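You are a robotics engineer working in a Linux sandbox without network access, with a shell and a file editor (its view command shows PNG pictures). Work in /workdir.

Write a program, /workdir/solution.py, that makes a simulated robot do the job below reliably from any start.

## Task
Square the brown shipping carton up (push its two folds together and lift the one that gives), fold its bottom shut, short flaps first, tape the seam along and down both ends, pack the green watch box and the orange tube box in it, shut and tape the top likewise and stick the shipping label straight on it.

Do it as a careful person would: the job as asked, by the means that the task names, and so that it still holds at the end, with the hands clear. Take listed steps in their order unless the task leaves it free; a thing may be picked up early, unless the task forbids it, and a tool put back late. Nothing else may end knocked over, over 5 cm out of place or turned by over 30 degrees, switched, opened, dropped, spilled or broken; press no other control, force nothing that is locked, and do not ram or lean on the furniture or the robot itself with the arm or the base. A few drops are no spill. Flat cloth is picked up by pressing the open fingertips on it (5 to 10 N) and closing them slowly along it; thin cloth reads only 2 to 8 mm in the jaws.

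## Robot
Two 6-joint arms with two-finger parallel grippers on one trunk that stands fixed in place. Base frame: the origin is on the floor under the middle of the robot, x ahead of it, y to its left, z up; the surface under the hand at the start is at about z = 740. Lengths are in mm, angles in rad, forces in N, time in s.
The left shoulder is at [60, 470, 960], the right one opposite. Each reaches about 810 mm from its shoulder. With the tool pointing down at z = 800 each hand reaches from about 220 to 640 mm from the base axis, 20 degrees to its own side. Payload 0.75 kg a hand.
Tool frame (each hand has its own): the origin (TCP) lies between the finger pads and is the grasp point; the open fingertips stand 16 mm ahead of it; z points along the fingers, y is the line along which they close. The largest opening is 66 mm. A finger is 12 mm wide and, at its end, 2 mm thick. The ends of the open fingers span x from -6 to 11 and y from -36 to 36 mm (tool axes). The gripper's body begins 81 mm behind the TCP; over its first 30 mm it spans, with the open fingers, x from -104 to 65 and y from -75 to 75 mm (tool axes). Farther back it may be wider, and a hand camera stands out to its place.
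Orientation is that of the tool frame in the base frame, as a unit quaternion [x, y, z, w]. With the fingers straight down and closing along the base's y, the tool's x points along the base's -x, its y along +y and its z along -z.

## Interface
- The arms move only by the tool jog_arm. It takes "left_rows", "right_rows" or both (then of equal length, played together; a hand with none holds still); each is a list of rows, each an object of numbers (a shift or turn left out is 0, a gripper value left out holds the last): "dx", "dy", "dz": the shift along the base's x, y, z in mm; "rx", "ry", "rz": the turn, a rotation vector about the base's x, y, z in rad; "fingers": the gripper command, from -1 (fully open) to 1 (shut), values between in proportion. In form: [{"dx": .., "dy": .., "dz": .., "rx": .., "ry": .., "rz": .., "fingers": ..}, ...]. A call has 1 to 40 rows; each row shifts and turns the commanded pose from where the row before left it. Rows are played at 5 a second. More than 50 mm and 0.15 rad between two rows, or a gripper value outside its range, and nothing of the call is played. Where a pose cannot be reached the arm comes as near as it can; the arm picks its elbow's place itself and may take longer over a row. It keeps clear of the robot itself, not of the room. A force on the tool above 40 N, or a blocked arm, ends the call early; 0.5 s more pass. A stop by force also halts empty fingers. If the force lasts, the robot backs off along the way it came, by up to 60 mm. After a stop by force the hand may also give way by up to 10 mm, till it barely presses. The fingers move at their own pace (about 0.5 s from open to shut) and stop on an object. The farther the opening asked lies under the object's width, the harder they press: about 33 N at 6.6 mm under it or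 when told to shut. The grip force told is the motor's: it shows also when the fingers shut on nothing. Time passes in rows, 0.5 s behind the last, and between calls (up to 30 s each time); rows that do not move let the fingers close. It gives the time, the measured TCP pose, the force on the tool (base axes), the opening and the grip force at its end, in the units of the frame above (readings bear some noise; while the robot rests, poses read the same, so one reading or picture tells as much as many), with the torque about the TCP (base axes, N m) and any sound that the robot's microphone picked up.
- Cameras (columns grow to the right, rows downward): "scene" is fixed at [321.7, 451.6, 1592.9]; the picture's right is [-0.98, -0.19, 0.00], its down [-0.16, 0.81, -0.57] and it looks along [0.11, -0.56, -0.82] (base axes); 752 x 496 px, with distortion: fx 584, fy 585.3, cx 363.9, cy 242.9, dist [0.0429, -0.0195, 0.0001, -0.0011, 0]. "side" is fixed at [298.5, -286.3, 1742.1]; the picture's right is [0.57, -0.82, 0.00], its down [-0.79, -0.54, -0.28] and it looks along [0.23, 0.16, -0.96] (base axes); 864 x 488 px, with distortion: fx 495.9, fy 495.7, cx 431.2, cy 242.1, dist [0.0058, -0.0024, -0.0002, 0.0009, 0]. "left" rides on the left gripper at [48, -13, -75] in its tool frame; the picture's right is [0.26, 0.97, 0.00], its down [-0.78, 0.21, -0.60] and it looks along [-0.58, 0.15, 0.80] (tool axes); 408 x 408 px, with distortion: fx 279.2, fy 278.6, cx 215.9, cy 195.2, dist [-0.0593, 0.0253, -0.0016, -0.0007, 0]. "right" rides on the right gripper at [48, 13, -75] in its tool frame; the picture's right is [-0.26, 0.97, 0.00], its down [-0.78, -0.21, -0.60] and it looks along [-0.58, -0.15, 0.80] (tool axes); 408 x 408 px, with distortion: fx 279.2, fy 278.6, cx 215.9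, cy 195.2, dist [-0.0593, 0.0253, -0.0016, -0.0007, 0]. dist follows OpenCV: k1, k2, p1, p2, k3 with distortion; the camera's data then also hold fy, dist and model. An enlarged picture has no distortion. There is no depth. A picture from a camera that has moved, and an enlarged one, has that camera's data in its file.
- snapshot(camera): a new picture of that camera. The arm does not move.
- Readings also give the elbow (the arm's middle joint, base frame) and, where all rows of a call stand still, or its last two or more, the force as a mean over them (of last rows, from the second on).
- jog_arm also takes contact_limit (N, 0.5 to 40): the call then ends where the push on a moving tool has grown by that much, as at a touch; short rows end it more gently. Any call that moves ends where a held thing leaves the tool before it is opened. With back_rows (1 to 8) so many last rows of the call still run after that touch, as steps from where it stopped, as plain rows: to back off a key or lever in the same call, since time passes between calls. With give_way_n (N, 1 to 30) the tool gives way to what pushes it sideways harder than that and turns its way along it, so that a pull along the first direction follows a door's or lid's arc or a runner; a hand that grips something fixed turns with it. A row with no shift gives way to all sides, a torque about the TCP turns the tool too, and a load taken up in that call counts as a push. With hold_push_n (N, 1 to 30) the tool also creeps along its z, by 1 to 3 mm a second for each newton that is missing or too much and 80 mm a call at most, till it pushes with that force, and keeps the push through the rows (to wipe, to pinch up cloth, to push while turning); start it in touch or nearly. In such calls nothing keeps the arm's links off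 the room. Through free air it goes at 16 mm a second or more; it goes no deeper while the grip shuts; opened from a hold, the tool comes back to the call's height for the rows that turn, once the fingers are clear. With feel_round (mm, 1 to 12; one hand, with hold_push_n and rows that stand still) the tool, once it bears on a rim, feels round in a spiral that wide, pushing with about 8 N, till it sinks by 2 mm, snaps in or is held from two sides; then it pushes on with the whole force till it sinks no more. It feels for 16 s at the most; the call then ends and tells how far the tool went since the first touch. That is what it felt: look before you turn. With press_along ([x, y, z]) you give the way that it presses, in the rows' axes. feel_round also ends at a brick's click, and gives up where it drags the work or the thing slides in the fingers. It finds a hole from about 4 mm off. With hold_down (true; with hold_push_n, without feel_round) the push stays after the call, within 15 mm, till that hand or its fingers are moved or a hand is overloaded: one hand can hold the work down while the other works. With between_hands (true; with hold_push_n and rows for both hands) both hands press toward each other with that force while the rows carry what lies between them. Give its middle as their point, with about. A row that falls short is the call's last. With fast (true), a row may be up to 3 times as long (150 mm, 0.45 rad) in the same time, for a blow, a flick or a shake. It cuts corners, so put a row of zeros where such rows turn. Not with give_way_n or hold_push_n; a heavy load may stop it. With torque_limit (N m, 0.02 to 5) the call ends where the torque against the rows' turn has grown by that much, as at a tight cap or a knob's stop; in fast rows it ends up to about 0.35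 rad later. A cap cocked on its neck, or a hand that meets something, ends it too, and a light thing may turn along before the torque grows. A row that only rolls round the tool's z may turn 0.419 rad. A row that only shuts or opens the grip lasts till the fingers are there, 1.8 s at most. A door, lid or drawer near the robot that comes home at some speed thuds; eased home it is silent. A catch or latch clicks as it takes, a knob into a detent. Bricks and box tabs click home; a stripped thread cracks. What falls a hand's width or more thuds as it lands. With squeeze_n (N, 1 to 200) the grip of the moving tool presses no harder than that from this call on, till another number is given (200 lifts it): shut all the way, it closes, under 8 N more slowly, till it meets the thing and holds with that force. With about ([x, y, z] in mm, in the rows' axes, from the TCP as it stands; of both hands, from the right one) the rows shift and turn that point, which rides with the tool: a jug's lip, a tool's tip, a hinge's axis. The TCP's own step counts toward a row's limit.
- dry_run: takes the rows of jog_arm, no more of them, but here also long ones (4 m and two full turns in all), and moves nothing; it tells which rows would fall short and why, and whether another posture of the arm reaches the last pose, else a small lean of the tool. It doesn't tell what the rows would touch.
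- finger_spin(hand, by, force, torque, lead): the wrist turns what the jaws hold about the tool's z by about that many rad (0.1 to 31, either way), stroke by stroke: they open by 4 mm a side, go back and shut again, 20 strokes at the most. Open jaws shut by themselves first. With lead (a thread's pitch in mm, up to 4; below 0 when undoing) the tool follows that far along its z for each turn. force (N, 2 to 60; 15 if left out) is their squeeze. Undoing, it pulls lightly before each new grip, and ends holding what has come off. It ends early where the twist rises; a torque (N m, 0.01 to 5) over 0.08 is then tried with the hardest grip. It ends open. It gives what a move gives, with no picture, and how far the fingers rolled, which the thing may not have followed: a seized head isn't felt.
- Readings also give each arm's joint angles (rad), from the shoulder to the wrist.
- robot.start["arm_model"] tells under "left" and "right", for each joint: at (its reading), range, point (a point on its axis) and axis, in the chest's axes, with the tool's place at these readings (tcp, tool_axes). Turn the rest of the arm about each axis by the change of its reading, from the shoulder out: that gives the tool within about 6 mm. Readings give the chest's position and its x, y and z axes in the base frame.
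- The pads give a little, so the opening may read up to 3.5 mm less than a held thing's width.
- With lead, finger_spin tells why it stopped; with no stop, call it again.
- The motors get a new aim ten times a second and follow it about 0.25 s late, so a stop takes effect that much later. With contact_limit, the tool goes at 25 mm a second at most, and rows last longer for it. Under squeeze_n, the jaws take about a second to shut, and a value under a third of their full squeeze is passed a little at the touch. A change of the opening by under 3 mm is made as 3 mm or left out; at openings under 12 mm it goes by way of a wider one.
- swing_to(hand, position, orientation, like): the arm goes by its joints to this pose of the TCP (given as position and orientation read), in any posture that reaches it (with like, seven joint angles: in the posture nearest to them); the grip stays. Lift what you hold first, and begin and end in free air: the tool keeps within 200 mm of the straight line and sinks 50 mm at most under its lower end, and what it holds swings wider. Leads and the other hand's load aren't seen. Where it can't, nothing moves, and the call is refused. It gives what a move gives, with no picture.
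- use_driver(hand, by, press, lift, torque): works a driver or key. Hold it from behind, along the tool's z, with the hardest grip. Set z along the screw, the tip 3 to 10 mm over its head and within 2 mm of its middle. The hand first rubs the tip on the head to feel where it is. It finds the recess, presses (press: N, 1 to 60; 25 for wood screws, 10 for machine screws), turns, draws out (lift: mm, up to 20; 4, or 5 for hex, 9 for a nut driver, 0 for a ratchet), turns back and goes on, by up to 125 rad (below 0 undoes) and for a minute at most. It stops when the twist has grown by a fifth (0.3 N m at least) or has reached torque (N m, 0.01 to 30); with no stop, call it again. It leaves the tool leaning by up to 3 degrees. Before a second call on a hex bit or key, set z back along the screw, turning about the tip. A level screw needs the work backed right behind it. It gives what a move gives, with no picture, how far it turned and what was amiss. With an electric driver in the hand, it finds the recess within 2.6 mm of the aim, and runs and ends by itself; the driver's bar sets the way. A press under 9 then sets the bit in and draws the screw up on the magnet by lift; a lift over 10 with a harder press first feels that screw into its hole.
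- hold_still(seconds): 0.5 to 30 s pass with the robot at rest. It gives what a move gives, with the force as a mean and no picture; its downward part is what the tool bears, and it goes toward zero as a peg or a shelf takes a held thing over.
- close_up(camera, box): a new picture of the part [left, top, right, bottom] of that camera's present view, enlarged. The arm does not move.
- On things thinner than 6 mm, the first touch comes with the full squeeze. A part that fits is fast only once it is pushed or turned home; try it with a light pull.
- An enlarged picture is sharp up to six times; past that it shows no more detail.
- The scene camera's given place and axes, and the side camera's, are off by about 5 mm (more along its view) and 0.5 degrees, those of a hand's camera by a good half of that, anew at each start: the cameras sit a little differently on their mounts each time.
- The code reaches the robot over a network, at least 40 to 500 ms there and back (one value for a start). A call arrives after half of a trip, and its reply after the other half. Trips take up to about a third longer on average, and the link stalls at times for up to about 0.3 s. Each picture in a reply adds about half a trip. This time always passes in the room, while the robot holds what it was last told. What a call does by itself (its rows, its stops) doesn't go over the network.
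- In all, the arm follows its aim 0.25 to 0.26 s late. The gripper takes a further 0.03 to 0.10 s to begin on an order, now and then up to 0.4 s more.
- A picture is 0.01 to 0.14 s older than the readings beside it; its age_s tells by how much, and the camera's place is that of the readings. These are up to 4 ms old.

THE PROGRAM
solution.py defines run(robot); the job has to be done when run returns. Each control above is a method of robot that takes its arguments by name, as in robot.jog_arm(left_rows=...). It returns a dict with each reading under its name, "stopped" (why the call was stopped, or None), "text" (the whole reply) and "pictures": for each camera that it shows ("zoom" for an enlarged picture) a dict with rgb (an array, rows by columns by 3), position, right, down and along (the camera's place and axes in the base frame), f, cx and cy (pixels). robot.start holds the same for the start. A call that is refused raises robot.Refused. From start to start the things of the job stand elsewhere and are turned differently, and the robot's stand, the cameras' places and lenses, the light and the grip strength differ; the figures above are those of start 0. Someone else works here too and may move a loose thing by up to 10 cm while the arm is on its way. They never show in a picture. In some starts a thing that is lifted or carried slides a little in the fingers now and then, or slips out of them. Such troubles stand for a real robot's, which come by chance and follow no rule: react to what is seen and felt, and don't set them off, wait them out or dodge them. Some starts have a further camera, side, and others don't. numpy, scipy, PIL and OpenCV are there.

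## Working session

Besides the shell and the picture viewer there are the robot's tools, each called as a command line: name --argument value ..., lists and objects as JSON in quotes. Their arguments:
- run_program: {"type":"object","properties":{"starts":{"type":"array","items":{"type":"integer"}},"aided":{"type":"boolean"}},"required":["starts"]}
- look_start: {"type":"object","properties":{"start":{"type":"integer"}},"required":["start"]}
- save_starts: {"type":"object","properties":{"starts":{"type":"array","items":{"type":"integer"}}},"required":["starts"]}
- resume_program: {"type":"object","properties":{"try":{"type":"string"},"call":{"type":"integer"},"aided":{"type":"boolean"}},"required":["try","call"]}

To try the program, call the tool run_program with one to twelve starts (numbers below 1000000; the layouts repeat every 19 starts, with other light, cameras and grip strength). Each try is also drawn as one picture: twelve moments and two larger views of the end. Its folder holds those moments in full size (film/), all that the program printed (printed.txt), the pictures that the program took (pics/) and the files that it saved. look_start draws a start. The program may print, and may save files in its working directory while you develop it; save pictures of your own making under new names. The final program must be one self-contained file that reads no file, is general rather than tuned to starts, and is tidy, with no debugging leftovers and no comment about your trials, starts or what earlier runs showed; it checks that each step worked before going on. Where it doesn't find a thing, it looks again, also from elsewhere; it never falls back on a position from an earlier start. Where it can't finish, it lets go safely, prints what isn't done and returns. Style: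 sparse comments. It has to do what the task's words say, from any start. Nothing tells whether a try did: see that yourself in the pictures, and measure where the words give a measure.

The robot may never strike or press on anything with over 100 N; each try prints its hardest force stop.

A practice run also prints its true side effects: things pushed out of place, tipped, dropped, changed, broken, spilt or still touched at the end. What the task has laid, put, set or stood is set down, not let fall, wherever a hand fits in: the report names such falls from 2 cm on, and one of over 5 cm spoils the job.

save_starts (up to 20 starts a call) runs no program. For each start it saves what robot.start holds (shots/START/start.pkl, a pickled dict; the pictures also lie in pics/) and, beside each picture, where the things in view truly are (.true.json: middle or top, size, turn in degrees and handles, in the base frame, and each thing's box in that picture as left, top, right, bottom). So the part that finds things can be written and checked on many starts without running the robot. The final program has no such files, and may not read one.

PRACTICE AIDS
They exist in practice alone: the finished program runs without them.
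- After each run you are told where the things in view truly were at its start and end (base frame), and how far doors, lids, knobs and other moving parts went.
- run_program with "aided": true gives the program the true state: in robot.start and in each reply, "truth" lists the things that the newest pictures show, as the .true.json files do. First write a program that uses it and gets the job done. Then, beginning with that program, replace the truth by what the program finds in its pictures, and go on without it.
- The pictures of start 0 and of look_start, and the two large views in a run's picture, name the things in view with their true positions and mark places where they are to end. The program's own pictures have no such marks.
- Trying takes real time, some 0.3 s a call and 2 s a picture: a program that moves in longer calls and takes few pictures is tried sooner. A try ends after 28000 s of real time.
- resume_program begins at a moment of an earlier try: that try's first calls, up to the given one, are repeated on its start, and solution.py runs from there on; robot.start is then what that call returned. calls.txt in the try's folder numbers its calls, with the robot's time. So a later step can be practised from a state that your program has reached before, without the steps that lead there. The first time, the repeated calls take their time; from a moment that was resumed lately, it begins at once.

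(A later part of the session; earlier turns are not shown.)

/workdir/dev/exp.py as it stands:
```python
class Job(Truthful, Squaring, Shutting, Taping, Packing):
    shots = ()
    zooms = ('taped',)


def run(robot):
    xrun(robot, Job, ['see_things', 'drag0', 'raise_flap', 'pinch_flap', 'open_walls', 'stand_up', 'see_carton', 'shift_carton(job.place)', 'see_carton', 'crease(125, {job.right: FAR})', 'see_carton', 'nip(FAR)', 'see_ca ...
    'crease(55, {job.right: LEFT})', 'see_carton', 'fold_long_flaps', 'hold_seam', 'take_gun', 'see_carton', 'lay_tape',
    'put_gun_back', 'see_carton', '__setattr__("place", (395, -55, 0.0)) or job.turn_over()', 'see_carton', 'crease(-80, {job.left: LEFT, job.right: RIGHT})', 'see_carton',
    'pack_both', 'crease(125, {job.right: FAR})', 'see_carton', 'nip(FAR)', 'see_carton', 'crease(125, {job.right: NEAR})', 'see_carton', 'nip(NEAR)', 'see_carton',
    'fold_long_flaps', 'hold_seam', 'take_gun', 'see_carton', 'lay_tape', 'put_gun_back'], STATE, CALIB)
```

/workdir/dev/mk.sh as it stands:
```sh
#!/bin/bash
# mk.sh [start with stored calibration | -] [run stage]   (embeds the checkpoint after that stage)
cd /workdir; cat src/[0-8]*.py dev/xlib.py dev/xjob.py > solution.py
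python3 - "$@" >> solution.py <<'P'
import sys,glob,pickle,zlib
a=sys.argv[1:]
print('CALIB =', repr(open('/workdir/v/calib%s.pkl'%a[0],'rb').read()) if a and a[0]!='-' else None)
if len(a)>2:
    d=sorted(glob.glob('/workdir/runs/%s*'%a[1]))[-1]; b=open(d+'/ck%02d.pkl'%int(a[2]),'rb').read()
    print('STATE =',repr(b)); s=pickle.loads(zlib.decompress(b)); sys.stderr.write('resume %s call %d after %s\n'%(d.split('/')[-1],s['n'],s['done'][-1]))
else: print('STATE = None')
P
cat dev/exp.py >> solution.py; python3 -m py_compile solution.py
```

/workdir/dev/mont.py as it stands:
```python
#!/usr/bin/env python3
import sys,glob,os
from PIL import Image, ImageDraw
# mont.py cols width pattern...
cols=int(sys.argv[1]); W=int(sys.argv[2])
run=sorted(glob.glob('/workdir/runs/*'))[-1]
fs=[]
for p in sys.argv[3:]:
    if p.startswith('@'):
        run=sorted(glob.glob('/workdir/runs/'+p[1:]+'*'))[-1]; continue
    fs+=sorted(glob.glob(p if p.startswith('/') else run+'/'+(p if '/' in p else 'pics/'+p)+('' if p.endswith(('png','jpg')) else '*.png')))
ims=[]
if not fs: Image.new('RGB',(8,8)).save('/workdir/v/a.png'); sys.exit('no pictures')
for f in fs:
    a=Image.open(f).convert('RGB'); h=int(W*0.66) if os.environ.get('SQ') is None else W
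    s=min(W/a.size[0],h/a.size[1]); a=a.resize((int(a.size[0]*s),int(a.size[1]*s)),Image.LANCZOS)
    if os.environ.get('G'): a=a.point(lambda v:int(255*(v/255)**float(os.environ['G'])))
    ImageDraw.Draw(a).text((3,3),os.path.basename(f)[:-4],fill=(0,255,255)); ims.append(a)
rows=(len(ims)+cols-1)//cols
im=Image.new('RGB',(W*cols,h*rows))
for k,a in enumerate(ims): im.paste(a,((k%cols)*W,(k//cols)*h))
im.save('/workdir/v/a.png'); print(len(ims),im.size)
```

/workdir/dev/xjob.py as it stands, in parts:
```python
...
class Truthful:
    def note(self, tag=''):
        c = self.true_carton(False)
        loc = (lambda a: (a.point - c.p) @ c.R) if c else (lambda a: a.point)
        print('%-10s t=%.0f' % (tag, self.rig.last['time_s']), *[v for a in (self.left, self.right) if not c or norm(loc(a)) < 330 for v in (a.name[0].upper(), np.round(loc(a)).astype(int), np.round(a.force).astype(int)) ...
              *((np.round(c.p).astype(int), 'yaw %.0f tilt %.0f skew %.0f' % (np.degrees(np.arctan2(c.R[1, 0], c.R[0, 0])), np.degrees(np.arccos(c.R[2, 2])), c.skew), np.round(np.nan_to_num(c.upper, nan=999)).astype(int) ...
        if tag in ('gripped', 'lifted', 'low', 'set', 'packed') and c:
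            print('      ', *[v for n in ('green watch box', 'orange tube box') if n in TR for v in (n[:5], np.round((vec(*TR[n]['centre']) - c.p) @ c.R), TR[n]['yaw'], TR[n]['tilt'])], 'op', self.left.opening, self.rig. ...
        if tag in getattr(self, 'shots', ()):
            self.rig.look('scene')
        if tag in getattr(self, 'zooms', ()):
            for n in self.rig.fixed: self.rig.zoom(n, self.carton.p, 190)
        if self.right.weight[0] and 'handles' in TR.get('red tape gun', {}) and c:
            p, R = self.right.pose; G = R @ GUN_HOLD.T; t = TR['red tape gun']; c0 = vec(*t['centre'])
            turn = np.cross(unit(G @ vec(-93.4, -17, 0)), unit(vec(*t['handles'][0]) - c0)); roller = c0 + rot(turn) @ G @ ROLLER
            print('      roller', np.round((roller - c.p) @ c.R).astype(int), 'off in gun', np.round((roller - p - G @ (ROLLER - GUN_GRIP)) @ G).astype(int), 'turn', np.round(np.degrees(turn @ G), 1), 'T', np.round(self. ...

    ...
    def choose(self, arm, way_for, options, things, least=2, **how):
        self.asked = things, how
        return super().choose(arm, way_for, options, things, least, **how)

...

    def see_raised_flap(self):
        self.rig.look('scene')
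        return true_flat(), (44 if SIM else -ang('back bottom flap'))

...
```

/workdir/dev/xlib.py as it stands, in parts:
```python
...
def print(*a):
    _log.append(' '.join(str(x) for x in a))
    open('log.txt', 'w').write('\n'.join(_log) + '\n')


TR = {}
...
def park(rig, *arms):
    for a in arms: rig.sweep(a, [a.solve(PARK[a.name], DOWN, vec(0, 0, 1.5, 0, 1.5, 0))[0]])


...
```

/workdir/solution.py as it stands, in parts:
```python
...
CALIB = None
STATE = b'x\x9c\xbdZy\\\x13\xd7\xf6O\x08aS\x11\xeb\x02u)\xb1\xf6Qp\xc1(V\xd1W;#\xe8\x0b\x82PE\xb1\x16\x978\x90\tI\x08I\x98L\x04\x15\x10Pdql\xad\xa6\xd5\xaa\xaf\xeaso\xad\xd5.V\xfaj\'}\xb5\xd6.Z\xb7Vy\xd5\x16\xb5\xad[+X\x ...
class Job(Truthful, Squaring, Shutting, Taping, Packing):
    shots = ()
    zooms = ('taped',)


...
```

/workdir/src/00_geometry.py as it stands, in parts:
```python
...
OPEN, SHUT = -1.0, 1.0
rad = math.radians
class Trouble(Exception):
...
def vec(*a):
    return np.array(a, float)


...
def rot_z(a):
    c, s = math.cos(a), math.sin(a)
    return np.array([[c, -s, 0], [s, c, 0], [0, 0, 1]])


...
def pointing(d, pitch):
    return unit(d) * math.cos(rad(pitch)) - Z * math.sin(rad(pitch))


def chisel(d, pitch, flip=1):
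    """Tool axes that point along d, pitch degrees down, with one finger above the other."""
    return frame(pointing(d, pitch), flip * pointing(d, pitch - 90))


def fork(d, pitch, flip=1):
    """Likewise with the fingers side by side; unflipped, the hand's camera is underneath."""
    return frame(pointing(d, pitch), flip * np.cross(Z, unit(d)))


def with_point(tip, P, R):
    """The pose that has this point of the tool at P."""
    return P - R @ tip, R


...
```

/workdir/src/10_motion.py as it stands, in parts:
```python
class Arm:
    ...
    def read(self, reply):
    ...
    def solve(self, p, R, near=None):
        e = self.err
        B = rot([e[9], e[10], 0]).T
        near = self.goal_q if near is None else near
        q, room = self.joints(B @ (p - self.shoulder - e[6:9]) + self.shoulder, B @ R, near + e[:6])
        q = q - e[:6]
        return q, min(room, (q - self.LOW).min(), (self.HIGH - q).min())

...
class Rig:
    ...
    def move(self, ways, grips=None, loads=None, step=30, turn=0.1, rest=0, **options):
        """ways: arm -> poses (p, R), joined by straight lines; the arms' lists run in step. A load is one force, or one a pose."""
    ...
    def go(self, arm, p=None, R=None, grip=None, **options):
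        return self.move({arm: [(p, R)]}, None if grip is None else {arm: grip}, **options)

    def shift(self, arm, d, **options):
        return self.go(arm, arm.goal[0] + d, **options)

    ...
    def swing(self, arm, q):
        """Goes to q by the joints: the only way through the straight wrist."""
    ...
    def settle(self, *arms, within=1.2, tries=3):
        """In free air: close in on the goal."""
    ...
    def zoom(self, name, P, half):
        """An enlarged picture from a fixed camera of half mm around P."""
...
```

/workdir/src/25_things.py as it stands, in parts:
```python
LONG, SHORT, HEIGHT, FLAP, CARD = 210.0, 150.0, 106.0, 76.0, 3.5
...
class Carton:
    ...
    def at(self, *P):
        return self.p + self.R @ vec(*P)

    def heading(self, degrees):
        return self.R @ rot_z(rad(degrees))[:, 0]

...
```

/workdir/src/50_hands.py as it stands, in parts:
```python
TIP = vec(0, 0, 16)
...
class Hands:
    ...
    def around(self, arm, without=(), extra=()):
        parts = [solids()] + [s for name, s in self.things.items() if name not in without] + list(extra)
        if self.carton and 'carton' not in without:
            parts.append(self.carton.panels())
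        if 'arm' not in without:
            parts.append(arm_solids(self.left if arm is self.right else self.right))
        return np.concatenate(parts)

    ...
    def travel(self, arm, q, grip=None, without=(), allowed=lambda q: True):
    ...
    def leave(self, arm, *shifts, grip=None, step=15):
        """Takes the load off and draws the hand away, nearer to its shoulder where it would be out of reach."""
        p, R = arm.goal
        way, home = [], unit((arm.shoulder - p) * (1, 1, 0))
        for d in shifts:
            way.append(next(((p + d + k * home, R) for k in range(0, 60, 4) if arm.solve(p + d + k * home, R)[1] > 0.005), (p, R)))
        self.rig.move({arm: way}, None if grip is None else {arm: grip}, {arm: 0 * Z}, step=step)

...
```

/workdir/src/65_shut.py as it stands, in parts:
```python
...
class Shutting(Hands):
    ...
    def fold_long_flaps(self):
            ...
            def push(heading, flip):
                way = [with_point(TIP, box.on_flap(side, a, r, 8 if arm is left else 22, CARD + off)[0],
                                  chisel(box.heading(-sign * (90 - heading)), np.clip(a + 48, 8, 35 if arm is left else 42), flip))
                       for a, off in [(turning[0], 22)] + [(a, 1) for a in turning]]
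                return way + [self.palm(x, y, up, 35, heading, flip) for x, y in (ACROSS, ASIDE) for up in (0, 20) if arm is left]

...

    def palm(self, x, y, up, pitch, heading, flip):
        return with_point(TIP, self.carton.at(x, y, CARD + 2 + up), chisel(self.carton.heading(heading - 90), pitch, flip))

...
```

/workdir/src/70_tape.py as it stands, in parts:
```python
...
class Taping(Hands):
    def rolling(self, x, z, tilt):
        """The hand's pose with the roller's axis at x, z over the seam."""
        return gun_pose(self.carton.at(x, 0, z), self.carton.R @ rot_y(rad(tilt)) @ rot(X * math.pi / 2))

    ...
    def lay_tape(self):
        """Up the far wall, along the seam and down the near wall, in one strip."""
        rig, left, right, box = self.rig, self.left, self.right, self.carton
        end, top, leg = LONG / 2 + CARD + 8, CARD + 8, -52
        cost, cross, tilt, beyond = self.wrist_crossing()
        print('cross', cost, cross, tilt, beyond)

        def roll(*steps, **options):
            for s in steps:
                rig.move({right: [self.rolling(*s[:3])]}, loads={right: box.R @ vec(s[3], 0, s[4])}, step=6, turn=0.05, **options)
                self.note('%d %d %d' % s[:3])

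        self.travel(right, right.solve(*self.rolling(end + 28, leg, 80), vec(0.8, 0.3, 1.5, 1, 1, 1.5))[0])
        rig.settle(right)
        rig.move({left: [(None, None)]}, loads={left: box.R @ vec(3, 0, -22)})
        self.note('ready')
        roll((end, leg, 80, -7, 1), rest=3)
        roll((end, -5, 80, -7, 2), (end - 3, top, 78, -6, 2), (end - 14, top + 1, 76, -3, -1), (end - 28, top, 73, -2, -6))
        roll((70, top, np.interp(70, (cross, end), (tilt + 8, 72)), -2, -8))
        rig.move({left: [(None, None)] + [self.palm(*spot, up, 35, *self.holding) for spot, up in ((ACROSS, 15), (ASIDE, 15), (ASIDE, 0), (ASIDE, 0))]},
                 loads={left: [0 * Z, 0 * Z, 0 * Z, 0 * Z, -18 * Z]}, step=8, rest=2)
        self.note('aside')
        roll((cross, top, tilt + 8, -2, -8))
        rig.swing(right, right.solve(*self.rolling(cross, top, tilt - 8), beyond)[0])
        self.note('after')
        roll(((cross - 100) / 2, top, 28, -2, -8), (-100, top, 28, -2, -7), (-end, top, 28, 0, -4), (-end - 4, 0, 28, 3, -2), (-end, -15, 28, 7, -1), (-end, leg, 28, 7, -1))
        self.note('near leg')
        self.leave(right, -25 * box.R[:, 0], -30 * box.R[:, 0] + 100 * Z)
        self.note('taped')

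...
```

```bash
cd /workdir && sed -i 's/self\.palm(/self.pressing(/g; s/def palm(self/def pressing(self/' src/65_shut.py src/70_tape.py && python3 - <<'E'
s=open('/workdir/dev/exp.py').read()
a=s.index("['see_things'"); b=s.index(", STATE, CALIB")
L=s[a:b]
s=s[:a]+'STAGES'+s[b:]
s=s.replace("def run(robot):","STAGES = "+L+"\n\n\ndef run(robot):")
open('/workdir/dev/exp.py','w').write(s)
E
dev/mk.sh - 050 38 && python3 dev/sim.py 2>&1| cut -c1-200 | grep -v '^fold' | tail -32
```

```text
113 11 78  t=54 L [ -8 -22   5] [ 0  0 -1] R [114   0  12] [0 0 0] op 21.8 [388 -60 848] yaw 1 tilt 0 skew 1 [91 90 91 90] [90 90 90 90]
      roller [ 195 -402 -184] off in gun [208  39 402] turn [-3.7 20.1 49.5] T [ 0. -0.  0.]
102 12 76  t=55 L [ -8 -22   5] [ 0  0 -1] R [102   0  12] [0 0 0] op 21.8 [388 -60 848] yaw 1 tilt 0 skew 1 [91 90 91 90] [90 90 90 90]
      roller [ 197 -402 -182] off in gun [212  45 402] turn [-3.7 20.1 48.8] T [ 0. -0.  0.]
88 11 73   t=57 L [ -8 -22   5] [ 0  0 -1] R [88  0 11] [0 0 0] op 21.8 [388 -60 848] yaw 1 tilt 0 skew 1 [91 90 91 90] [90 90 90 90]
      roller [ 200 -402 -179] off in gun [215  51 402] turn [-3.7 20.1 47.6] T [ 0. -0.  0.]
70 11 69   t=59 L [ -8 -22   5] [ 0  0 -1] R [70  0 12] [0 0 0] op 21.8 [388 -60 848] yaw 1 tilt 0 skew 1 [91 90 91 90] [90 90 90 90]
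      roller [ 204 -402 -175] off in gun [222  58 402] turn [-3.7 20.1 45.8] T [ 0. -0.  0.]
aside      t=63 L [ 8 50  5] [ 0  0 -1] R [70  0 12] [0 0 0] op 21.8 [388 -60 848] yaw 1 tilt 0 skew 1 [91 90 91 90] [90 90 90 90]
      roller [ 204 -402 -175] off in gun [222  58 402] turn [-3.7 20.1 45.8] T [ 0. -0.  0.]
-65 11 61  t=70 L [ 8 50  5] [ 0  0 -1] R [-65   0  12] [0 0 0] op 21.8 [388 -60 848] yaw 1 tilt 0 skew 1 [91 90 91 90] [90 90 90 90]
      roller [ 209 -402 -169] off in gun [291 153 402] turn [-3.7 20.1 41.4] T [ 0. -0.  0.]
after      t=70 L [ 8 50  5] [ 0  0 -1] R [-82   5  10] [0 0 0] op 21.8 [388 -60 848] yaw 1 tilt 0 skew 1 [91 90 91 90] [90 90 90 90]
      roller [ 214 -400 -161] off in gun [317 120 408] turn [-3.7 20.6 32.3] T [ 0. -0.  0.]
-82 11 28  t=73 L [ 8 50  5] [ 0  0 -1] R [-82   0  12] [0 0 0] op 21.8 [388 -60 848] yaw 1 tilt 0 skew 1 [91 90 91 90] [90 90 90 90]
      roller [ 220 -404 -155] off in gun [345  -5 404] turn [-3.7 20.1 16.3] T [ 0. -0.  0.]
-100 11 28 t=74 L [ 8 50  5] [ 0  0 -1] R [-100    0   12] [0 0 0] op 21.8 [388 -60 848] yaw 1 tilt 0 skew 1 [91 90 91 90] [90 90 90 90]
      roller [ 220 -404 -155] off in gun [361   3 404] turn [-3.7 20.1 16.3] T [ 0. -0.  0.]
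-116 11 28 t=75 L [ 8 50  5] [ 0  0 -1] R [-116    0   11] [0 0 0] op 21.8 [388 -60 848] yaw 1 tilt 0 skew 1 [91 90 91 90] [90 90 90 90]
      roller [ 220 -404 -155] off in gun [375  11 404] turn [-3.7 20.1 16.3] T [ 0. -0.  0.]
-120 0 28  t=77 L [ 8 50  5] [ 0  0 -1] R [-120    0    0] [0 0 0] op 21.8 [388 -60 848] yaw 1 tilt 0 skew 1 [91 90 91 90] [90 90 90 90]
      roller [ 220 -404 -155] off in gun [374  23 404] turn [-3.7 20.1 16.3] T [ 0. -0.  0.]
-116 -15 28 t=78 L [ 8 50  5] [ 0  0 -1] R [-116    0  -15] [0 0 0] op 21.8 [388 -60 848] yaw 1 tilt 0 skew 1 [91 90 91 90] [90 90 90 90]
      roller [ 220 -404 -155] off in gun [363  34 404] turn [-3.7 20.1 16.3] T [ 0. -0.  0.]
-116 -52 28 t=80 L [ 8 50  5] [ 0  0 -1] R [-116    0  -52] [0 0 0] op 21.8 [388 -60 848] yaw 1 tilt 0 skew 1 [91 90 91 90] [90 90 90 90]
      roller [ 220 -404 -155] off in gun [346  67 404] turn [-3.7 20.1 16.3] T [ 0. -0.  0.]
near leg   t=80 L [ 8 50  5] [ 0  0 -1] R [-116    0  -52] [0 0 0] op 21.8 [388 -60 848] yaw 1 tilt 0 skew 1 [91 90 91 90] [90 90 90 90]
      roller [ 220 -404 -155] off in gun [346  67 404] turn [-3.7 20.1 16.3] T [ 0. -0.  0.]
taped      t=82 L [ 8 50  5] [ 0  0 -1] R [-146    0   48] [0 0 0] op 21.8 [388 -60 848] yaw 1 tilt 0 skew 1 [91 90 91 90] [90 90 90 90]
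      roller [ 220 -404 -155] off in gun [419  -8 404] turn [-3.7 20.1 16.3] T [ 0. -0.  0.]
== 44 put_gun_back t=82 calls 437
gun down   t=93 L [ 8 50  5] [ 0  0 -1] op 21.8 [388 -60 848] yaw 1 tilt 0 skew 1 [91 90 91 90] [90 90 90 90]resume 050_start0 call 391 after see_carton
```

```bash
cd /workdir && cat > src/80_label.py <<'E'


LABEL = vec(114, 76)
LABEL_HELD = 12.0


class Labelling(Hands):
    def take_label(self):
        rig = self.rig
        end, d = self.see_label()

        def peel(flip):
            pinch = end + LABEL_HELD * d
            way = [with_point(TIP, pinch - back * d, chisel(d, 15, flip)) for back in (60, 0)]
            return way + [with_point(TIP, pinch + s * (0.2 * d + 0.7 * Z), chisel(d, pitch, flip)) for s, pitch in ((25, 35), (130, 45), (170, 45))]

        arm = self.left
        self.things.pop('feeder', None)
        (flip,), way, q = self.choose(arm, peel, [(1,), (-1,)], self.around(arm), opening=24)
        self.labeller = arm.name, flip
        arm.tip = TIP
        self.travel(arm, q, 1 - 24 / 33)
        rig.settle(arm)
        rig.move({arm: way[1:2]}, step=12)
        rig.settle(arm)
        self.note('at label')
        rig.go(arm, grip=SHUT, rest=4)
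        self.note('pinched')
        for pose in way[2:]:
            rig.move({arm: [pose]}, step=8, turn=0.06)
            self.note('peeled')
E
python3 - <<'E'
s=open('/workdir/dev/xjob.py').read()
s=s.replace("    def see_raised_flap(self):","""    def see_label(self):
        t = TR.get('shipping label', dict(centre=[604, 140, 815], yaw=-90)); d = rot_z(rad(t['yaw']))[:, 1]
        return vec(*t['centre']) - 57 * d, d

    def see_raised_flap(self):""")
s=s.replace("        if tag in getattr(self, 'shots', ()):","""        if tag in getattr(self, 'labels', ()):
            arm = self.rig.arms[self.labeller[0]]
            for n in self.rig.fixed: self.rig.zoom(n, arm.point + vec(40, 0, -20), 110)
            t = TR.get('shipping label'); print('      label', t and {k: t[k] for k in ('centre', 'yaw', 'tilt', 'size', 'foot_top_z') if k in t}, 'tip', arm.point, arm.opening)
        if tag in getattr(self, 'shots', ()):""")
open('/workdir/dev/xjob.py','w').write(s)
s=open('/workdir/dev/exp.py').read()
s=s.replace("Packing):","Packing, Labelling):").replace("'lay_tape', 'put_gun_back']","'lay_tape', 'put_gun_back', 'park(job.right)', 'see_carton', 'take_label']").replace("    zooms =","    labels = ('pinched', 'peeled')\n    zooms =")
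open('/workdir/dev/exp.py','w').write(s)
E
dev/mk.sh - 050 38 && python3 dev/sim.py 2>&1| cut -c1-200 | grep -v '^fold' | tail -14
```

```text
== 45 park(job.right) t=99 calls 445
== 46 see_carton t=101 calls 446
seen       t=101 L [ 9 90 75] [ 0  0 -1] op 66.0 [388 -60 848] yaw 1 tilt 0 skew 1 [91 90 91 90] [90 90 90 90]
== 47 take_label t=101 calls 447
  choose left peel room 19.2 (-1,) [ 0.94  0.78  1.83  1.19 -1.01  1.03]
at label   t=107 L [173 198 -33] [ 0  0 -1] op 66.0 [388 -60 848] yaw 1 tilt 0 skew 1 [91 90 91 90] [90 90 90 90]
pinched    t=109 L [173 198 -33] [ 0  0 -1] op 66.0 [388 -60 848] yaw 1 tilt 0 skew 1 [91 90 91 90] [90 90 90 90]
      label {'centre': [604.0, 140.0, 815.0], 'yaw': -90.0, 'tilt': 0, 'size': [76.0, 114.0, 0.0], 'foot_top_z': [814.0, 816.0]} tip [559. 140. 815.] 2.2
peeled     t=111 L [178 198 -16] [ 0  0 -1] op 66.0 [388 -60 848] yaw 1 tilt 0 skew 1 [91 90 91 90] [90 90 90 90]
      label {'centre': [604.0, 140.0, 815.0], 'yaw': -90.0, 'tilt': 0, 'size': [76.0, 114.0, 0.0], 'foot_top_z': [814.0, 816.0]} tip [564.  140.  832.5] 2.2
peeled     t=114 L [199 198  58] [ 0  0 -1] op 66.0 [388 -60 848] yaw 1 tilt 0 skew 1 [91 90 91 90] [90 90 90 90]
      label {'centre': [604.0, 140.0, 815.0], 'yaw': -90.0, 'tilt': 0, 'size': [76.0, 114.0, 0.0], 'foot_top_z': [814.0, 816.0]} tip [585. 140. 906.] 2.2
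peeled     t=115 L [207 198  86] [ 0  0 -1] op 66.0 [388 -60 848] yaw 1 tilt 0 skew 1 [91 90 91 90] [90 90 90 90]
      label {'centre': [604.0, 140.0, 815.0], 'yaw': -90.0, 'tilt': 0, 'size': [76.0, 114.0, 0.0], 'foot_top_z': [814.0, 816.0]} tip [593. 140. 934.] 2.2resume 050_start0 call 391 after see_carton
```

resume_program --try "050_start0" --call 391 --aided true

```text
start 0: the program ran to its end; ended at 780 s after 88 calls; force stops 0; side effects: post label is still touched; picture: runs/051_start0/film.png
truly, at the start (base frame, mm): brown shipping carton middle [430.0, -148.0, 742.0], turned -90.0 degrees; green watch box middle [455.0, 100.0, 770.0], turned -77.0 degrees; brown shipping carton inside top [383.0, -148.0, 818.0], turned -90.0 degrees; orange tube box middle [483.0, 223.0, 768.0], turned 162.0 degrees; shipping label middle [604.0, 140.0, 815.0], turned -90.0 degrees; brown shipping carton left bottom flap middle [343.0, -118.0, 748.0], turned to 0.0 degrees (shut 90.0, open 0.0); brown shipping carton front bottom flap middle [339.0, -148.0, 742.0], turned to 0.0 degrees (shut 90.0, open 0.0); brown shipping carton left wall middle [430.0, -118.0, 748.0], turned to 2.0 degrees (shut 90.0, open 0.0); brown shipping carton back bottom flap middle [340.0, -298.0, 751.0], turned to 0.0 degrees (shut 90.0, open 0.0); order board middle [420.0, 170.0, 744.0], turned -90.0 degrees; brown shipping carton back wall middle [431.0, -298.0, 751.0], turned to 178.0 degrees (shut 90.0, open 0.0); brown shipping carton left top flap middle [517.0, -117.0, 748.0], turned to 0.0 degrees (shut 90.0, open 0.0); brown shipping carton front top flap middle [522.0, -147.0, 742.0], turned to 0.0 degrees (shut 90.0, open 0.0); brown shipping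 carton back top flap middle [523.0, -297.0, 751.0], turned to 0.0 degrees (shut 90.0, open 0.0)
truly, at the end (base frame, mm): brown shipping carton middle [331.0, 15.0, 795.0], turned 7.0 degrees; green watch box middle [334.0, -71.0, 767.0], turned -69.0 degrees; brown shipping carton inside top [340.0, -61.0, 748.0], turned 7.0 degrees; orange tube box middle [338.0, -77.0, 806.0], turned 98.0 degrees; shipping label middle [617.0, 138.0, 889.0], turned -89.0 degrees; label feeder middle [630.0, 140.0, 777.0], turned -90.0 degrees; order board middle [420.0, 170.0, 744.0], turned -90.0 degrees; brown shipping carton right wall middle [445.0, -48.0, 795.0], turned to 91.1 degrees (shut 90.0, open 0.0); brown shipping carton right top flap middle [407.0, -52.0, 843.0], turned to 91.2 degrees (shut 90.0, open 0.0); brown shipping carton front top flap middle [336.0, -23.0, 848.0], turned to 90.4 degrees (shut 90.0, open 0.0); green shorts middle [714.0, 364.0, 773.0], its own corners (two of the hem, then the upper outer ends) [[704.0, 318.0, 741.0], [834.0, 327.0, 741.0], [833.0, 432.0, 746.0], [684.0, 457.0, 742.0]], the middle of its top edge [790.0, 384.0, 741.0], 18% lying open; brown shipping carton right bottom flap middle [407.0, -52.0, 745.0], turned to 89.7 degrees (shut 90.0, open 0.0); brown shipping carton back top flap middle [342.0, -100.0, 848.0], turned to 90.3 degrees (shut 90.0, open 0.0); brown shipping carton front bottom flap middle [336.0, -23.0, 742.0], turned to 90.0 degrees (shut 90.0, open 0.0); brown shipping carton left top flap middle [271.0, -70.0, 844.0], turned to 90.7 degrees (shut 90.0, open 0.0); brown shipping carton back wall middle [347.0, -138.0, 795.0], turned to 88.9 degrees (shut 90.0, open 0.0)
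truly, parts that move: brown shipping carton left bottom flap turns from 90 (shut) to 0 (open) degrees: 0 at the start, 0 to 90 on the way, 89.7 at the end; brown shipping carton front bottom flap turns from 90 (shut) to 0 (open) degrees: 0 at the start, 0 to 90.3 on the way, 90 at the end; brown shipping carton left wall turns from 90 (shut) to 0 (open) degrees: 2 at the start, 2 to 91.2 on the way, 91.1 at the end; brown shipping carton back bottom flap turns from 90 (shut) to 0 (open) degrees: 0 at the start, 0 to 90.2 on the way, 90 at the end; brown shipping carton back wall turns from 90 (shut) to 0 (open) degrees: 178 at the start, 88.8 to 178 on the way, 88.9 at the end; brown shipping carton left top flap turns from 90 (shut) to 0 (open) degrees: 0 at the start, 0 to 166 on the way, 90.7 at the end; brown shipping carton front top flap turns from 90 (shut) to 0 (open) degrees: 0 at the start, -37.1 to 90.4 on the way, 90.4 at the end; brown shipping carton back top flap turns from 90 (shut) to 0 (open) degrees: 0 at the start, -32.4 to 90.4 on the way, 90.3 at the end
```

```bash
cd /workdir && dev/lg | grep -v '^fold' | cut -c1-190 | sed 's/\[9. 9. 9. 9.\]//g' | tail -70; G=0.7 dev/mont.py 4 400 '*_zoom'
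```

```text
seam held  t=675 L [  0 -21   2] [-3  7 11] R [ 23 -82  59] [ 4  2 -2] op 0.0 [388 -60 848] yaw 1 tilt 0 skew 1 [91 86 92 90] 
== 41 take_gun t=675 calls 413
gun        t=691 L [  0 -22   2] [-1  4 11] op 21.8 [388 -60 848] yaw 1 tilt 0 skew 1 [91 86 92 90] 
      roller [ 249 -478  109] off in gun [1 0 0] turn [ 0.  -0.1  0.3] T [-0.1  0.2  0. ]
== 42 see_carton t=691 calls 424
seen       t=691 L [  0 -22   2] [-1  4 11] op 21.8 [388 -60 848] yaw 1 tilt 0 skew 1 [91 86 92 90] 
      roller [ 248 -480  109] off in gun [ 0 -1  0] turn [ 0.  -0.1  0.1] T [-0.1  0.2  0. ]
== 43 lay_tape t=691 calls 425
cross 0.05933778186306926 -65 53 [ 1.31 -0.17  2.32  0.83 -0.23  1.42]
ready      t=700 L [  0 -23   2] [-4  3 18] R [143   2 -52] [ 4  2 -4] op 21.8 [388 -60 848] yaw 1 tilt 0 skew 1 [91 86 92 90] 
      roller [141   5 -50] off in gun [-3 -2 -3] turn [-0.   0.1 -0.1] T [0.  0.2 0.1]
  NOTE heard: rip
116 -52 80 t=703 L [  0 -23   2] [-6  5 18] R [109   2 -59] [12  4 -5] op 22.6 [388 -60 848] yaw 1 tilt 0 skew 1 [91 86 92 90] 
      roller [122   7 -57] off in gun [ 0 12 -4] turn [-0.1  0.6  4.5] T [-0.  -0.8  0. ]
  NOTE heard: snap, rip, rip
116 -5 80  t=705 L [  0 -23   2] [-5  6 17] R [107   2 -16] [ 6  1 -8] op 22.9 [388 -60 848] yaw 1 tilt 0 skew 1 [91 86 92 90] 
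      roller [122   8 -14] off in gun [ 0 15 -5] turn [-0.2  0.9  5.2] T [ 0.2 -0.9 -0.1]
  NOTE heard: rip
113 11 78  t=706 L [  0 -23   2] [-4  4 17] R [101   9   5] [11  4 -3] op 22.9 [388 -60 848] yaw 1 tilt 0 skew 1 [91 86 92 90] 
      roller [118  15   8] off in gun [ 0 17 -6] turn [-0.2  1.1  5.9] T [ 0.1 -0.3  0. ]
102 12 76  t=708 L [  0 -23   2] [-4  4 16] R [102   1   4] [10  6 -3] op 22.9 [388 -60 848] yaw 1 tilt 0 skew 1 [91 86 92 90] 
      roller [116  10   6] off in gun [ 1 14 -9] turn [-0.4  2.3  5.2] T [ 0.  -0.4  0.1]
88 11 73   t=709 L [  0 -23   2] [-4  5 17] R [102  -9   3] [10  4  0] op 22.9 [388 -60 848] yaw 1 tilt 0 skew 1 [91 86 92 90] 
      roller [116   3   6] off in gun [  1  15 -12] turn [-0.6  3.2  5.1] T [-0.  -0.8  0.1]
70 11 69   t=711 L [  0 -23   2] [-4  4 17] R [ 88 -14  -3] [12  4 -5] op 23.7 [388 -60 848] yaw 1 tilt 0 skew 1 [91 86 92 90] 
      roller [116  -2   6] off in gun [  2  30 -12] turn [-0.6  3.5  9.3] T [ 0.2 -1.   0.1]
aside      t=716 L [62 45  2] [ 2 -2 14] R [107  -4  -5] [ 5  2 -5] op 21.8 [339 -62 848] yaw 5 tilt 0 skew 1  
      roller [121  11  -3] off in gun [  2  13 -17] turn [-0.9  5.   4.2] T [-0.  -0.1 -0.1]
  NOTE heard: rip, rip
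-65 11 61  t=722 L [62 45  2] [ 2 -2 16] R [-24   7   7] [3 3 1] op 22.6 [339 -62 848] yaw 5 tilt 0 skew 1  
      roller [-2 26 14] off in gun [  3  22 -21] turn [-1.2  6.7  7. ] T [ 0.  -0.4  0. ]
  NOTE heard: snap
after      t=723 L [62 45  2] [ 1 -1 15] R [-31   5   1] [ 1  4 -2] op 22.6 [339 -62 848] yaw 5 tilt 0 skew 1  
      roller [-12  22  13] off in gun [  3  21 -18] turn [-1.1  6.1  6.5] T [ 0.  -0.1  0.1]
-82 11 28  t=726 L [62 45  2] [ 1 -2 15] R [-46   1  -4] [0 1 2] op 22.6 [339 -62 848] yaw 5 tilt 0 skew 1  
      roller [-31  18  14] off in gun [  3  22 -18] turn [-1.1  6.2  6.9] T [ 0.  -0.2  0.1]
  NOTE heard: rip
-100 11 28 t=728 L [62 45  2] [ 2 -1 16] R [-61   0  -4] [ 1 -3  1] op 22.6 [339 -62 848] yaw 5 tilt 0 skew 1  
      roller [-47  18  14] off in gun [  2  21 -18] turn [-1.2  6.4  6.7] T [ 0.  -0.3  0.1]
-116 11 28 t=729 L [62 45  2] [ 0 -1 15] R [-71   0   1] [ 1 -4 -2] op 22.2 [339 -62 848] yaw 5 tilt 0 skew 1  
      roller [-59  20  14] off in gun [  3  17 -21] turn [-1.3  7.3  5.4] T [-0.   0.   0.1]
-120 0 28  t=730 L [62 45  2] [ 2 -1 15] R [-66   0   0] [0 1 0] op 22.2 [339 -62 848] yaw 5 tilt 0 skew 1  
      roller [-53  17  13] off in gun [  4  17 -18] turn [-1.2  6.4  5.5] T [-0.1  0.2  0.1]
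-116 -15 28 t=732 L [62 45  2] [ 2 -2 16] R [-46  -4   0] [-1  1  1] op 22.2 [339 -62 848] yaw 5 tilt 0 skew 1  
      roller [-35  17  15] off in gun [  3  18 -21] turn [-1.3  7.2  5.6] T [-0.  -0.3  0. ]
  NOTE heard: rip
-116 -52 28 t=734 L [64 42  2] [ 1 -3 14] R [-37   1 -14] [0 3 6] op 23.7 [339 -62 848] yaw 7 tilt 0 skew 1  
      roller [-21  20  15] off in gun [  4  33 -18] turn [-1.2  6.3 10. ] T [ 0.2 -1.4  0.2]
near leg   t=734 L [64 42  2] [ 1 -3 14] R [-37   1 -14] [0 3 6] op 23.7 [339 -62 848] yaw 7 tilt 0 skew 1  
      roller [-21  20  15] off in gun [  4  33 -18] turn [-1.2  6.3 10. ] T [ 0.2 -1.4  0.2]
  NOTE heard: rip
taped      t=736 L [64 42  2] [ 0 -2 16] R [-100   10   42] [ 0  0 -7] op 21.8 [339 -62 848] yaw 7 tilt 0 skew 1  
      roller [-89  20  53] off in gun [  4  14 -12] turn [-0.9  5.   4.4] T [ 0.1  0.2 -0.1]
== 44 put_gun_back t=736 calls 448
  NOTE heard: snap
gun down   t=748 L [64 42  2] [ 1 -3 14] op 21.8 [339 -62 848] yaw 7 tilt 0 skew 1  
== 45 park(job.right) t=754 calls 456
== 46 see_carton t=757 calls 457
seen       t=757 L [70 81 70] [ 3 -3 -2] op 65.9 [339 -62 848] yaw 7 tilt 0 skew 1  
== 47 take_label t=757 calls 458
  choose left peel room 19.2 (-1,) [ 0.94  0.78  1.83  1.19 -1.01  1.03]
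at label   t=770 L [243 176 -36] [ 0  0 -3] op 65.9 [339 -62 848] yaw 7 tilt 0 skew 1  
pinched    t=772 L [245 175 -27] [-5  3  2] op 65.9 [339 -62 848] yaw 7 tilt 0 skew 1  
      label {'centre': [605.0, 139.0, 820.0], 'yaw': -90.0, 'tilt': 0, 'size': [76.0, 114.0, 0.0], 'foot_top_z': [815.0, 825.0]} tip [560.29 142.4  820.81] 0.0
peeled     t=774 L [249 174 -18] [-1  2  1] op 65.9 [339 -62 848] yaw 7 tilt 0 skew 1  
      label {'centre': [608.0, 139.0, 826.0], 'yaw': -90.0, 'tilt': 0, 'size': [76.0, 114.0, 0.0], 'foot_top_z': [815.0, 837.0]} tip [564.45 142.21 830.38] 0.0
peeled     t=777 L [267 172  51] [-1  0 -3] op 65.9 [339 -62 848] yaw 7 tilt 0 skew 1  
      label {'centre': [607.0, 139.0, 861.0], 'yaw': -89.0, 'tilt': 55, 'size': [76.0, 114.0, 0.0], 'foot_top_z': [816.0, 907.0]} tip [582.62 141.68 898.96] 0.0
peeled     t=779 op 65.9 [339 -62 848] yaw 7 tilt 0 skew 1  
      label {'centre': [617.0, 138.0, 889.0], 'yaw': -89.0, 'tilt': 55, 'size': [76.0, 114.0, 0.0], 'foot_top_z': [843.0, 934.0]} tip [592.29 139.8  926.29] 0.0
10 (1600, 792)
```

View /workdir/v/a.png

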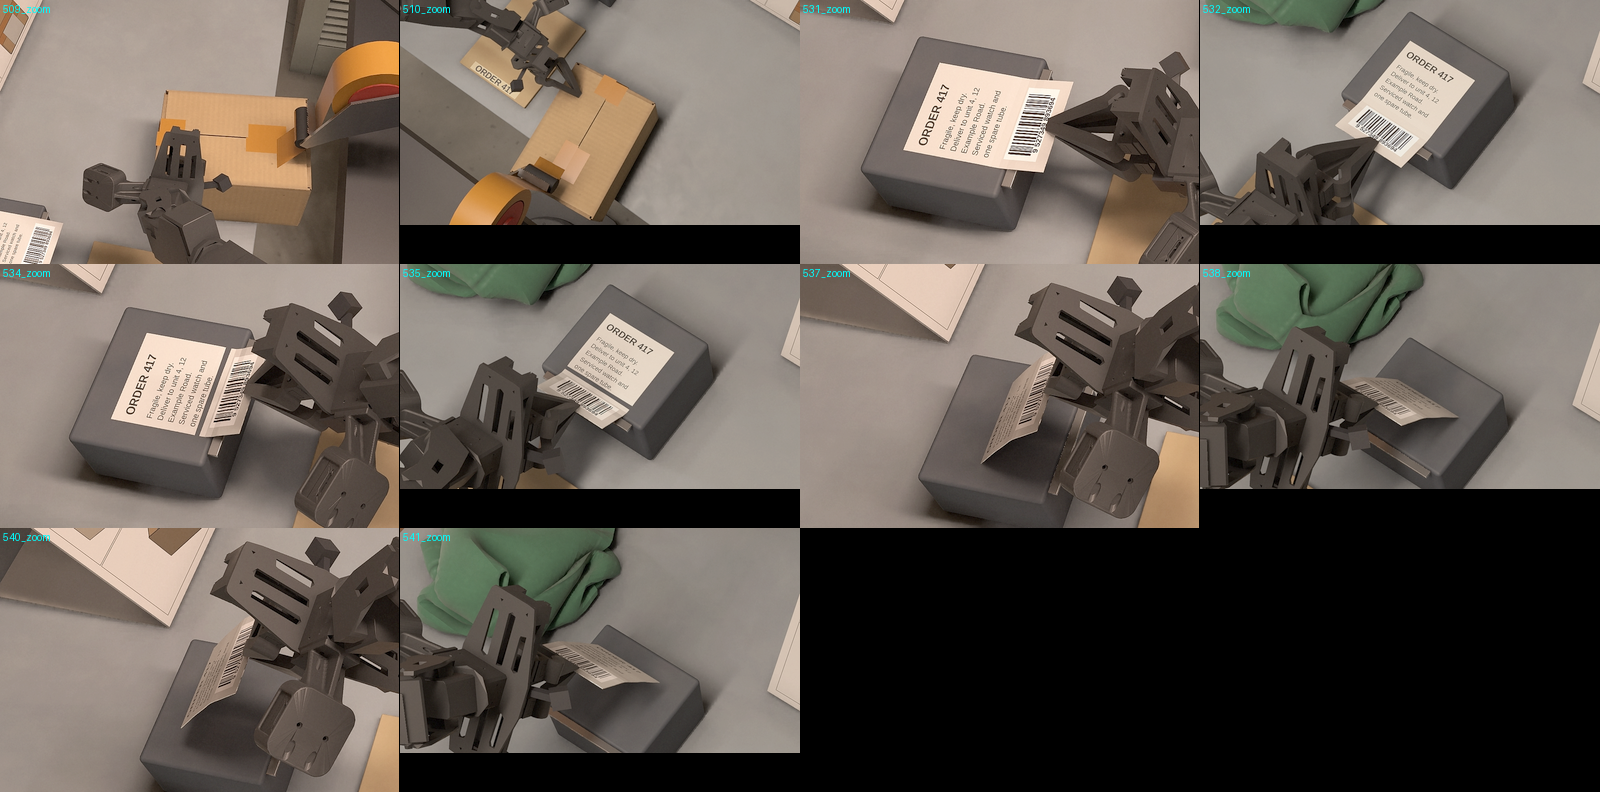

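```bash
cd /workdir && python3 - <<'E'
s=open('src/70_tape.py').read()
old=s[s.index("        def roll(*steps"):s.index("        self.travel(right, right.solve(*self.rolling(end + 28")]
new='''        def roll(x, z, tilt, push, steer=Y, **options):
            """Trims the way by what the hand lags along the steered axes."""
            p, R = self.rolling(x, z, tilt)
            rig.move({right: [(p + box.R @ (trim * steer), R)]}, loads={right: box.R @ vec(push[0], 0, push[1])}, step=6, turn=0.05, **options)
            lag = (box.at(x, 0, z) - right.point) @ box.R
            trim[:] = np.clip(trim + 0.7 * lag, -20, 20) * steer
            self.note('%d %d %d' % (x, z, tilt))
            return lag

        trim = np.zeros(3)
'''
s=s.replace(old,new)
old=s[s.index("        roll((end, leg, 80"):s.index("        rig.move({left: [(None, None)] +")]
new='''        roll(end, leg, 80, (-6, 0), Y + Z, rest=3)
        for z in (-36, -20, -5, 6):
            roll(end, z, 80, (-6, 0), Y + Z)
        for _ in range(4):
            if roll(end - 3, top + 1, 79, (-5, 0), Y + Z)[2] < 2:
                break
        roll(end - 14, top + 1, 77, (-3, -1), Y + 0.7 * Z)
        roll(end - 28, top, 73, (-2, -7))
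        roll(70, top, np.interp(70, (cross, end), (tilt + 8, 72)), (-2, -8))
        if (right.point - box.p) @ box.R[:, 0] > 78:
            raise Trouble('the roller caught on the far corner')
'''
s=s.replace(old,new)
old=s[s.index("        roll((cross, top, tilt + 8"):s.index("        self.note('near leg')")]
new='''        for t in np.linspace(0, 1, 2 + (70 - cross) // 35)[1:]:
            x = 70 + t * (cross - 70)
            roll(x, top, np.interp(x, (cross, end), (tilt + 8, 72)), (-2, -8))
        rig.swing(right, right.solve(*self.rolling(cross, top, tilt - 8), beyond)[0])
        self.note('after')
        for x in np.linspace(cross, -100, 2 + (100 + cross) // 35)[1:]:
            roll(x, top, 28, (-2, -7))
        for x, z, push in ((-end, top, (0, -4)), (-end - 4, 0, (3, -2)), (-end, -15, (7, -1)), (-end, -35, (7, -1)), (-end, leg, (7, -1))):
            roll(x, z, 28, push)
'''
s=s.replace(old,new)
open('src/70_tape.py','w').write(s)

s=open('src/80_label.py').read()
s+='''
    def lay_label(self):
        rig, box = self.rig, self.carton
        arm, flip = rig.arms[self.labeller[0]], self.labeller[1]
        other = self.right if arm is self.left else self.left
        d, free = box.R[:, 0], LABEL[0] - LABEL_HELD
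        far = box.at(LABEL[0] / 2, 37, CARD)

        def lower():
            steps = ((45, 54, 40), (45, 54, 0), (42, 45, 0), (38, 30, 0), (36, 15, 0), (36, 2, 0))
            return [with_point(TIP, far - free * pointing(d, slope) + up * Z, chisel(d, pitch, flip)) for pitch, slope, up in steps]

        _, way, q = self.choose(arm, lower, [()], self.around(arm, ('carton',)), opening=0)
        self.travel(arm, q)
        rig.settle(arm)
        self.note('laying')
        for pose in way[1:]:
            rig.move({arm: [pose]}, step=6)
            rig.settle(arm, tries=1)
            self.note('laying')

        def press(heading, flip):
            return [with_point(TIP, box.at(x, 37, CARD + up), fork(box.heading(heading), 75, flip)) for x, up in ((35, 40), (35, 0))]

        other.tip = TIP
        _, pressing, q = self.choose(other, press, [(h, f) for h in (90, 120, 150) for f in (1, -1)], self.around(other, ('carton',)), opening=0)
        self.travel(other, q, SHUT)
        rig.move({other: pressing[1:]}, loads={other: -10 * Z}, step=8, rest=3)
        self.note('laying')
        rig.go(arm, grip=0.6, rest=3)
        self.note('laying')
        rig.shift(arm, -30 * d + 2 * Z, step=5)
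        self.note('laying')
        self.leave(arm, 60 * Z - 30 * d)
        self.leave(other, 60 * Z)
        self.park(arm)
        self.park(other)
        self.note('taped')
        self.note('laying')
'''
open('src/80_label.py','w').write(s)
s=open('/workdir/dev/exp.py').read()
s=s.replace("'take_label']","'take_label', 'lay_label']").replace("('pinched', 'peeled')","('laying',)")
open('/workdir/dev/exp.py','w').write(s)
s=open('/workdir/dev/xjob.py').read()
s=s.replace("for n in self.rig.fixed: self.rig.zoom(n, arm.point + vec(40, 0, -20), 110)","self.rig.zoom('scene', self.carton.at(0, 30, 20), 130)").replace("'tip', arm.point, arm.opening)","t and c and np.round((vec(*t['centre']) - c.p) @ c.R), arm.opening)")
open('/workdir/dev/xjob.py','w').write(s)
E
dev/mk.sh - 051 42 && python3 dev/sim.py 2>&1| cut -c1-200 | grep -v '^fold\|roller\|label {' | tail -18
```

```text
pinched    t=72 L [175 197 -33] [ 0  0 -1] op 66.0 [388 -60 848] yaw 1 tilt 0 skew 1 [91 86 92 90] [90 90 90 90]
peeled     t=74 L [180 197 -16] [ 0  0 -1] op 66.0 [388 -60 848] yaw 1 tilt 0 skew 1 [91 86 92 90] [90 90 90 90]
peeled     t=77 L [201 196  58] [ 0  0 -1] op 66.0 [388 -60 848] yaw 1 tilt 0 skew 1 [91 86 92 90] [90 90 90 90]
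peeled     t=78 L [209 196  86] [ 0  0 -1] op 66.0 [388 -60 848] yaw 1 tilt 0 skew 1 [91 86 92 90] [90 90 90 90]
== 48 lay_label t=78 calls 470
  choose left lower room 20.0 () [ 1.21  0.66  1.03  2.39 -1.24 -0.18]
laying     t=81 L [ -3  37 126] [ 0  0 -1] op 66.0 [388 -60 848] yaw 1 tilt 0 skew 1 [91 86 92 90] [90 90 90 90]
laying     t=83 L [-3 37 86] [ 0  0 -1] op 66.0 [388 -60 848] yaw 1 tilt 0 skew 1 [91 86 92 90] [90 90 90 90]
laying     t=84 L [-15  37  76] [ 0  0 -1] op 66.0 [388 -60 848] yaw 1 tilt 0 skew 1 [91 86 92 90] [90 90 90 90]
laying     t=86 L [-31  37  55] [ 0  0 -1] op 66.0 [388 -60 848] yaw 1 tilt 0 skew 1 [91 86 92 90] [90 90 90 90]
laying     t=88 L [-42  37  30] [ 0  0 -1] op 66.0 [388 -60 848] yaw 1 tilt 0 skew 1 [91 86 92 90] [90 90 90 90]
laying     t=89 L [-45  37   7] [ 0  0 -1] op 66.0 [388 -60 848] yaw 1 tilt 0 skew 1 [91 86 92 90] [90 90 90 90]
  choose right press room 20.0 (90, 1) [ 0.84  0.7   1.05  0.17  1.2  -0.89]
laying     t=95 L [-45  37   7] [ 0  0 -1] R [35 37  3] [0 0 0] op 2.2 [388 -60 848] yaw 1 tilt 0 skew 1 [91 86 92 90] [90 90 90 90]
laying     t=96 L [-45  37   7] [ 0  0 -1] R [35 37  3] [0 0 0] op 2.2 [388 -60 848] yaw 1 tilt 0 skew 1 [91 86 92 90] [90 90 90 90]
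laying     t=98 L [-75  37   9] [ 0  0 -1] R [35 37  3] [0 0 0] op 2.2 [388 -60 848] yaw 1 tilt 0 skew 1 [91 86 92 90] [90 90 90 90]
taped      t=112 op 2.2 [388 -60 848] yaw 1 tilt 0 skew 1 [91 86 92 90] [90 90 90 90]
laying     t=112 op 2.2 [388 -60 848] yaw 1 tilt 0 skew 1 [91 86 92 90] [90 90 90 90]resume 051_start0 call 425 after see_carton
```

resume_program --try "051_start0" --call 425 --aided true

```text
start 0: the program ran to its end; ended at 829 s after 90 calls; force stops 0; side effects: none; picture: runs/052_start0/film.png
truly, at the start (base frame, mm): brown shipping carton middle [430.0, -148.0, 742.0], turned -90.0 degrees; green watch box middle [455.0, 100.0, 770.0], turned -77.0 degrees; brown shipping carton inside top [383.0, -148.0, 818.0], turned -90.0 degrees; orange tube box middle [483.0, 223.0, 768.0], turned 162.0 degrees; shipping label middle [604.0, 140.0, 815.0], turned -90.0 degrees; brown shipping carton left bottom flap middle [343.0, -118.0, 748.0], turned to 0.0 degrees (shut 90.0, open 0.0); brown shipping carton front bottom flap middle [339.0, -148.0, 742.0], turned to 0.0 degrees (shut 90.0, open 0.0); brown shipping carton left wall middle [430.0, -118.0, 748.0], turned to 2.0 degrees (shut 90.0, open 0.0); brown shipping carton back bottom flap middle [340.0, -298.0, 751.0], turned to 0.0 degrees (shut 90.0, open 0.0); order board middle [420.0, 170.0, 744.0], turned -90.0 degrees; brown shipping carton back wall middle [431.0, -298.0, 751.0], turned to 178.0 degrees (shut 90.0, open 0.0); brown shipping carton left top flap middle [517.0, -117.0, 748.0], turned to 0.0 degrees (shut 90.0, open 0.0); brown shipping carton front top flap middle [522.0, -147.0, 742.0], turned to 0.0 degrees (shut 90.0, open 0.0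); brown shipping carton back top flap middle [523.0, -297.0, 751.0], turned to 0.0 degrees (shut 90.0, open 0.0)
truly, at the end (base frame, mm): brown shipping carton middle [388.0, 16.0, 795.0], turned 1.0 degrees; green watch box middle [382.0, -70.0, 767.0], turned -75.0 degrees; orange tube box middle [386.0, -76.0, 806.0], turned 92.0 degrees; shipping label middle [388.0, -27.0, 851.0], turned -88.0 degrees; brown shipping carton back top flap middle [387.0, -99.0, 848.0], turned to 90.3 degrees (shut 90.0, open 0.0); red tape gun middle [499.0, -515.0, 769.0], turned 10.0 degrees; brown shipping carton back wall middle [388.0, -138.0, 795.0], turned to 88.9 degrees (shut 90.0, open 0.0); brown shipping carton left top flap middle [320.0, -63.0, 844.0], turned to 90.6 degrees (shut 90.0, open 0.0); order board middle [420.0, 170.0, 744.0], turned -90.0 degrees; brown shipping carton left wall middle [281.0, -63.0, 795.0], turned to 91.1 degrees (shut 90.0, open 0.0); brown shipping carton right top flap middle [457.0, -59.0, 843.0], turned to 91.1 degrees (shut 90.0, open 0.0)
truly, parts that move: brown shipping carton left bottom flap turns from 90 (shut) to 0 (open) degrees: 0 at the start, 0 to 89.7 on the way, 89.7 at the end; brown shipping carton front bottom flap turns from 90 (shut) to 0 (open) degrees: 0 at the start, 0 to 90 on the way, 90 at the end; brown shipping carton left wall turns from 90 (shut) to 0 (open) degrees: 2 at the start, 2 to 91.1 on the way, 91.1 at the end; brown shipping carton back bottom flap turns from 90 (shut) to 0 (open) degrees: 0 at the start, 0 to 90 on the way, 90 at the end; brown shipping carton back wall turns from 90 (shut) to 0 (open) degrees: 178 at the start, 88.9 to 178 on the way, 88.9 at the end; brown shipping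 carton left top flap turns from 90 (shut) to 0 (open) degrees: 0 at the start, 0 to 91.8 on the way, 90.6 at the end; brown shipping carton front top flap turns from 90 (shut) to 0 (open) degrees: 0 at the start, -36.7 to 90.4 on the way, 90.4 at the end; brown shipping carton back top flap turns from 90 (shut) to 0 (open) degrees: 0 at the start, -31.5 to 90.4 on the way, 90.3 at the end
```

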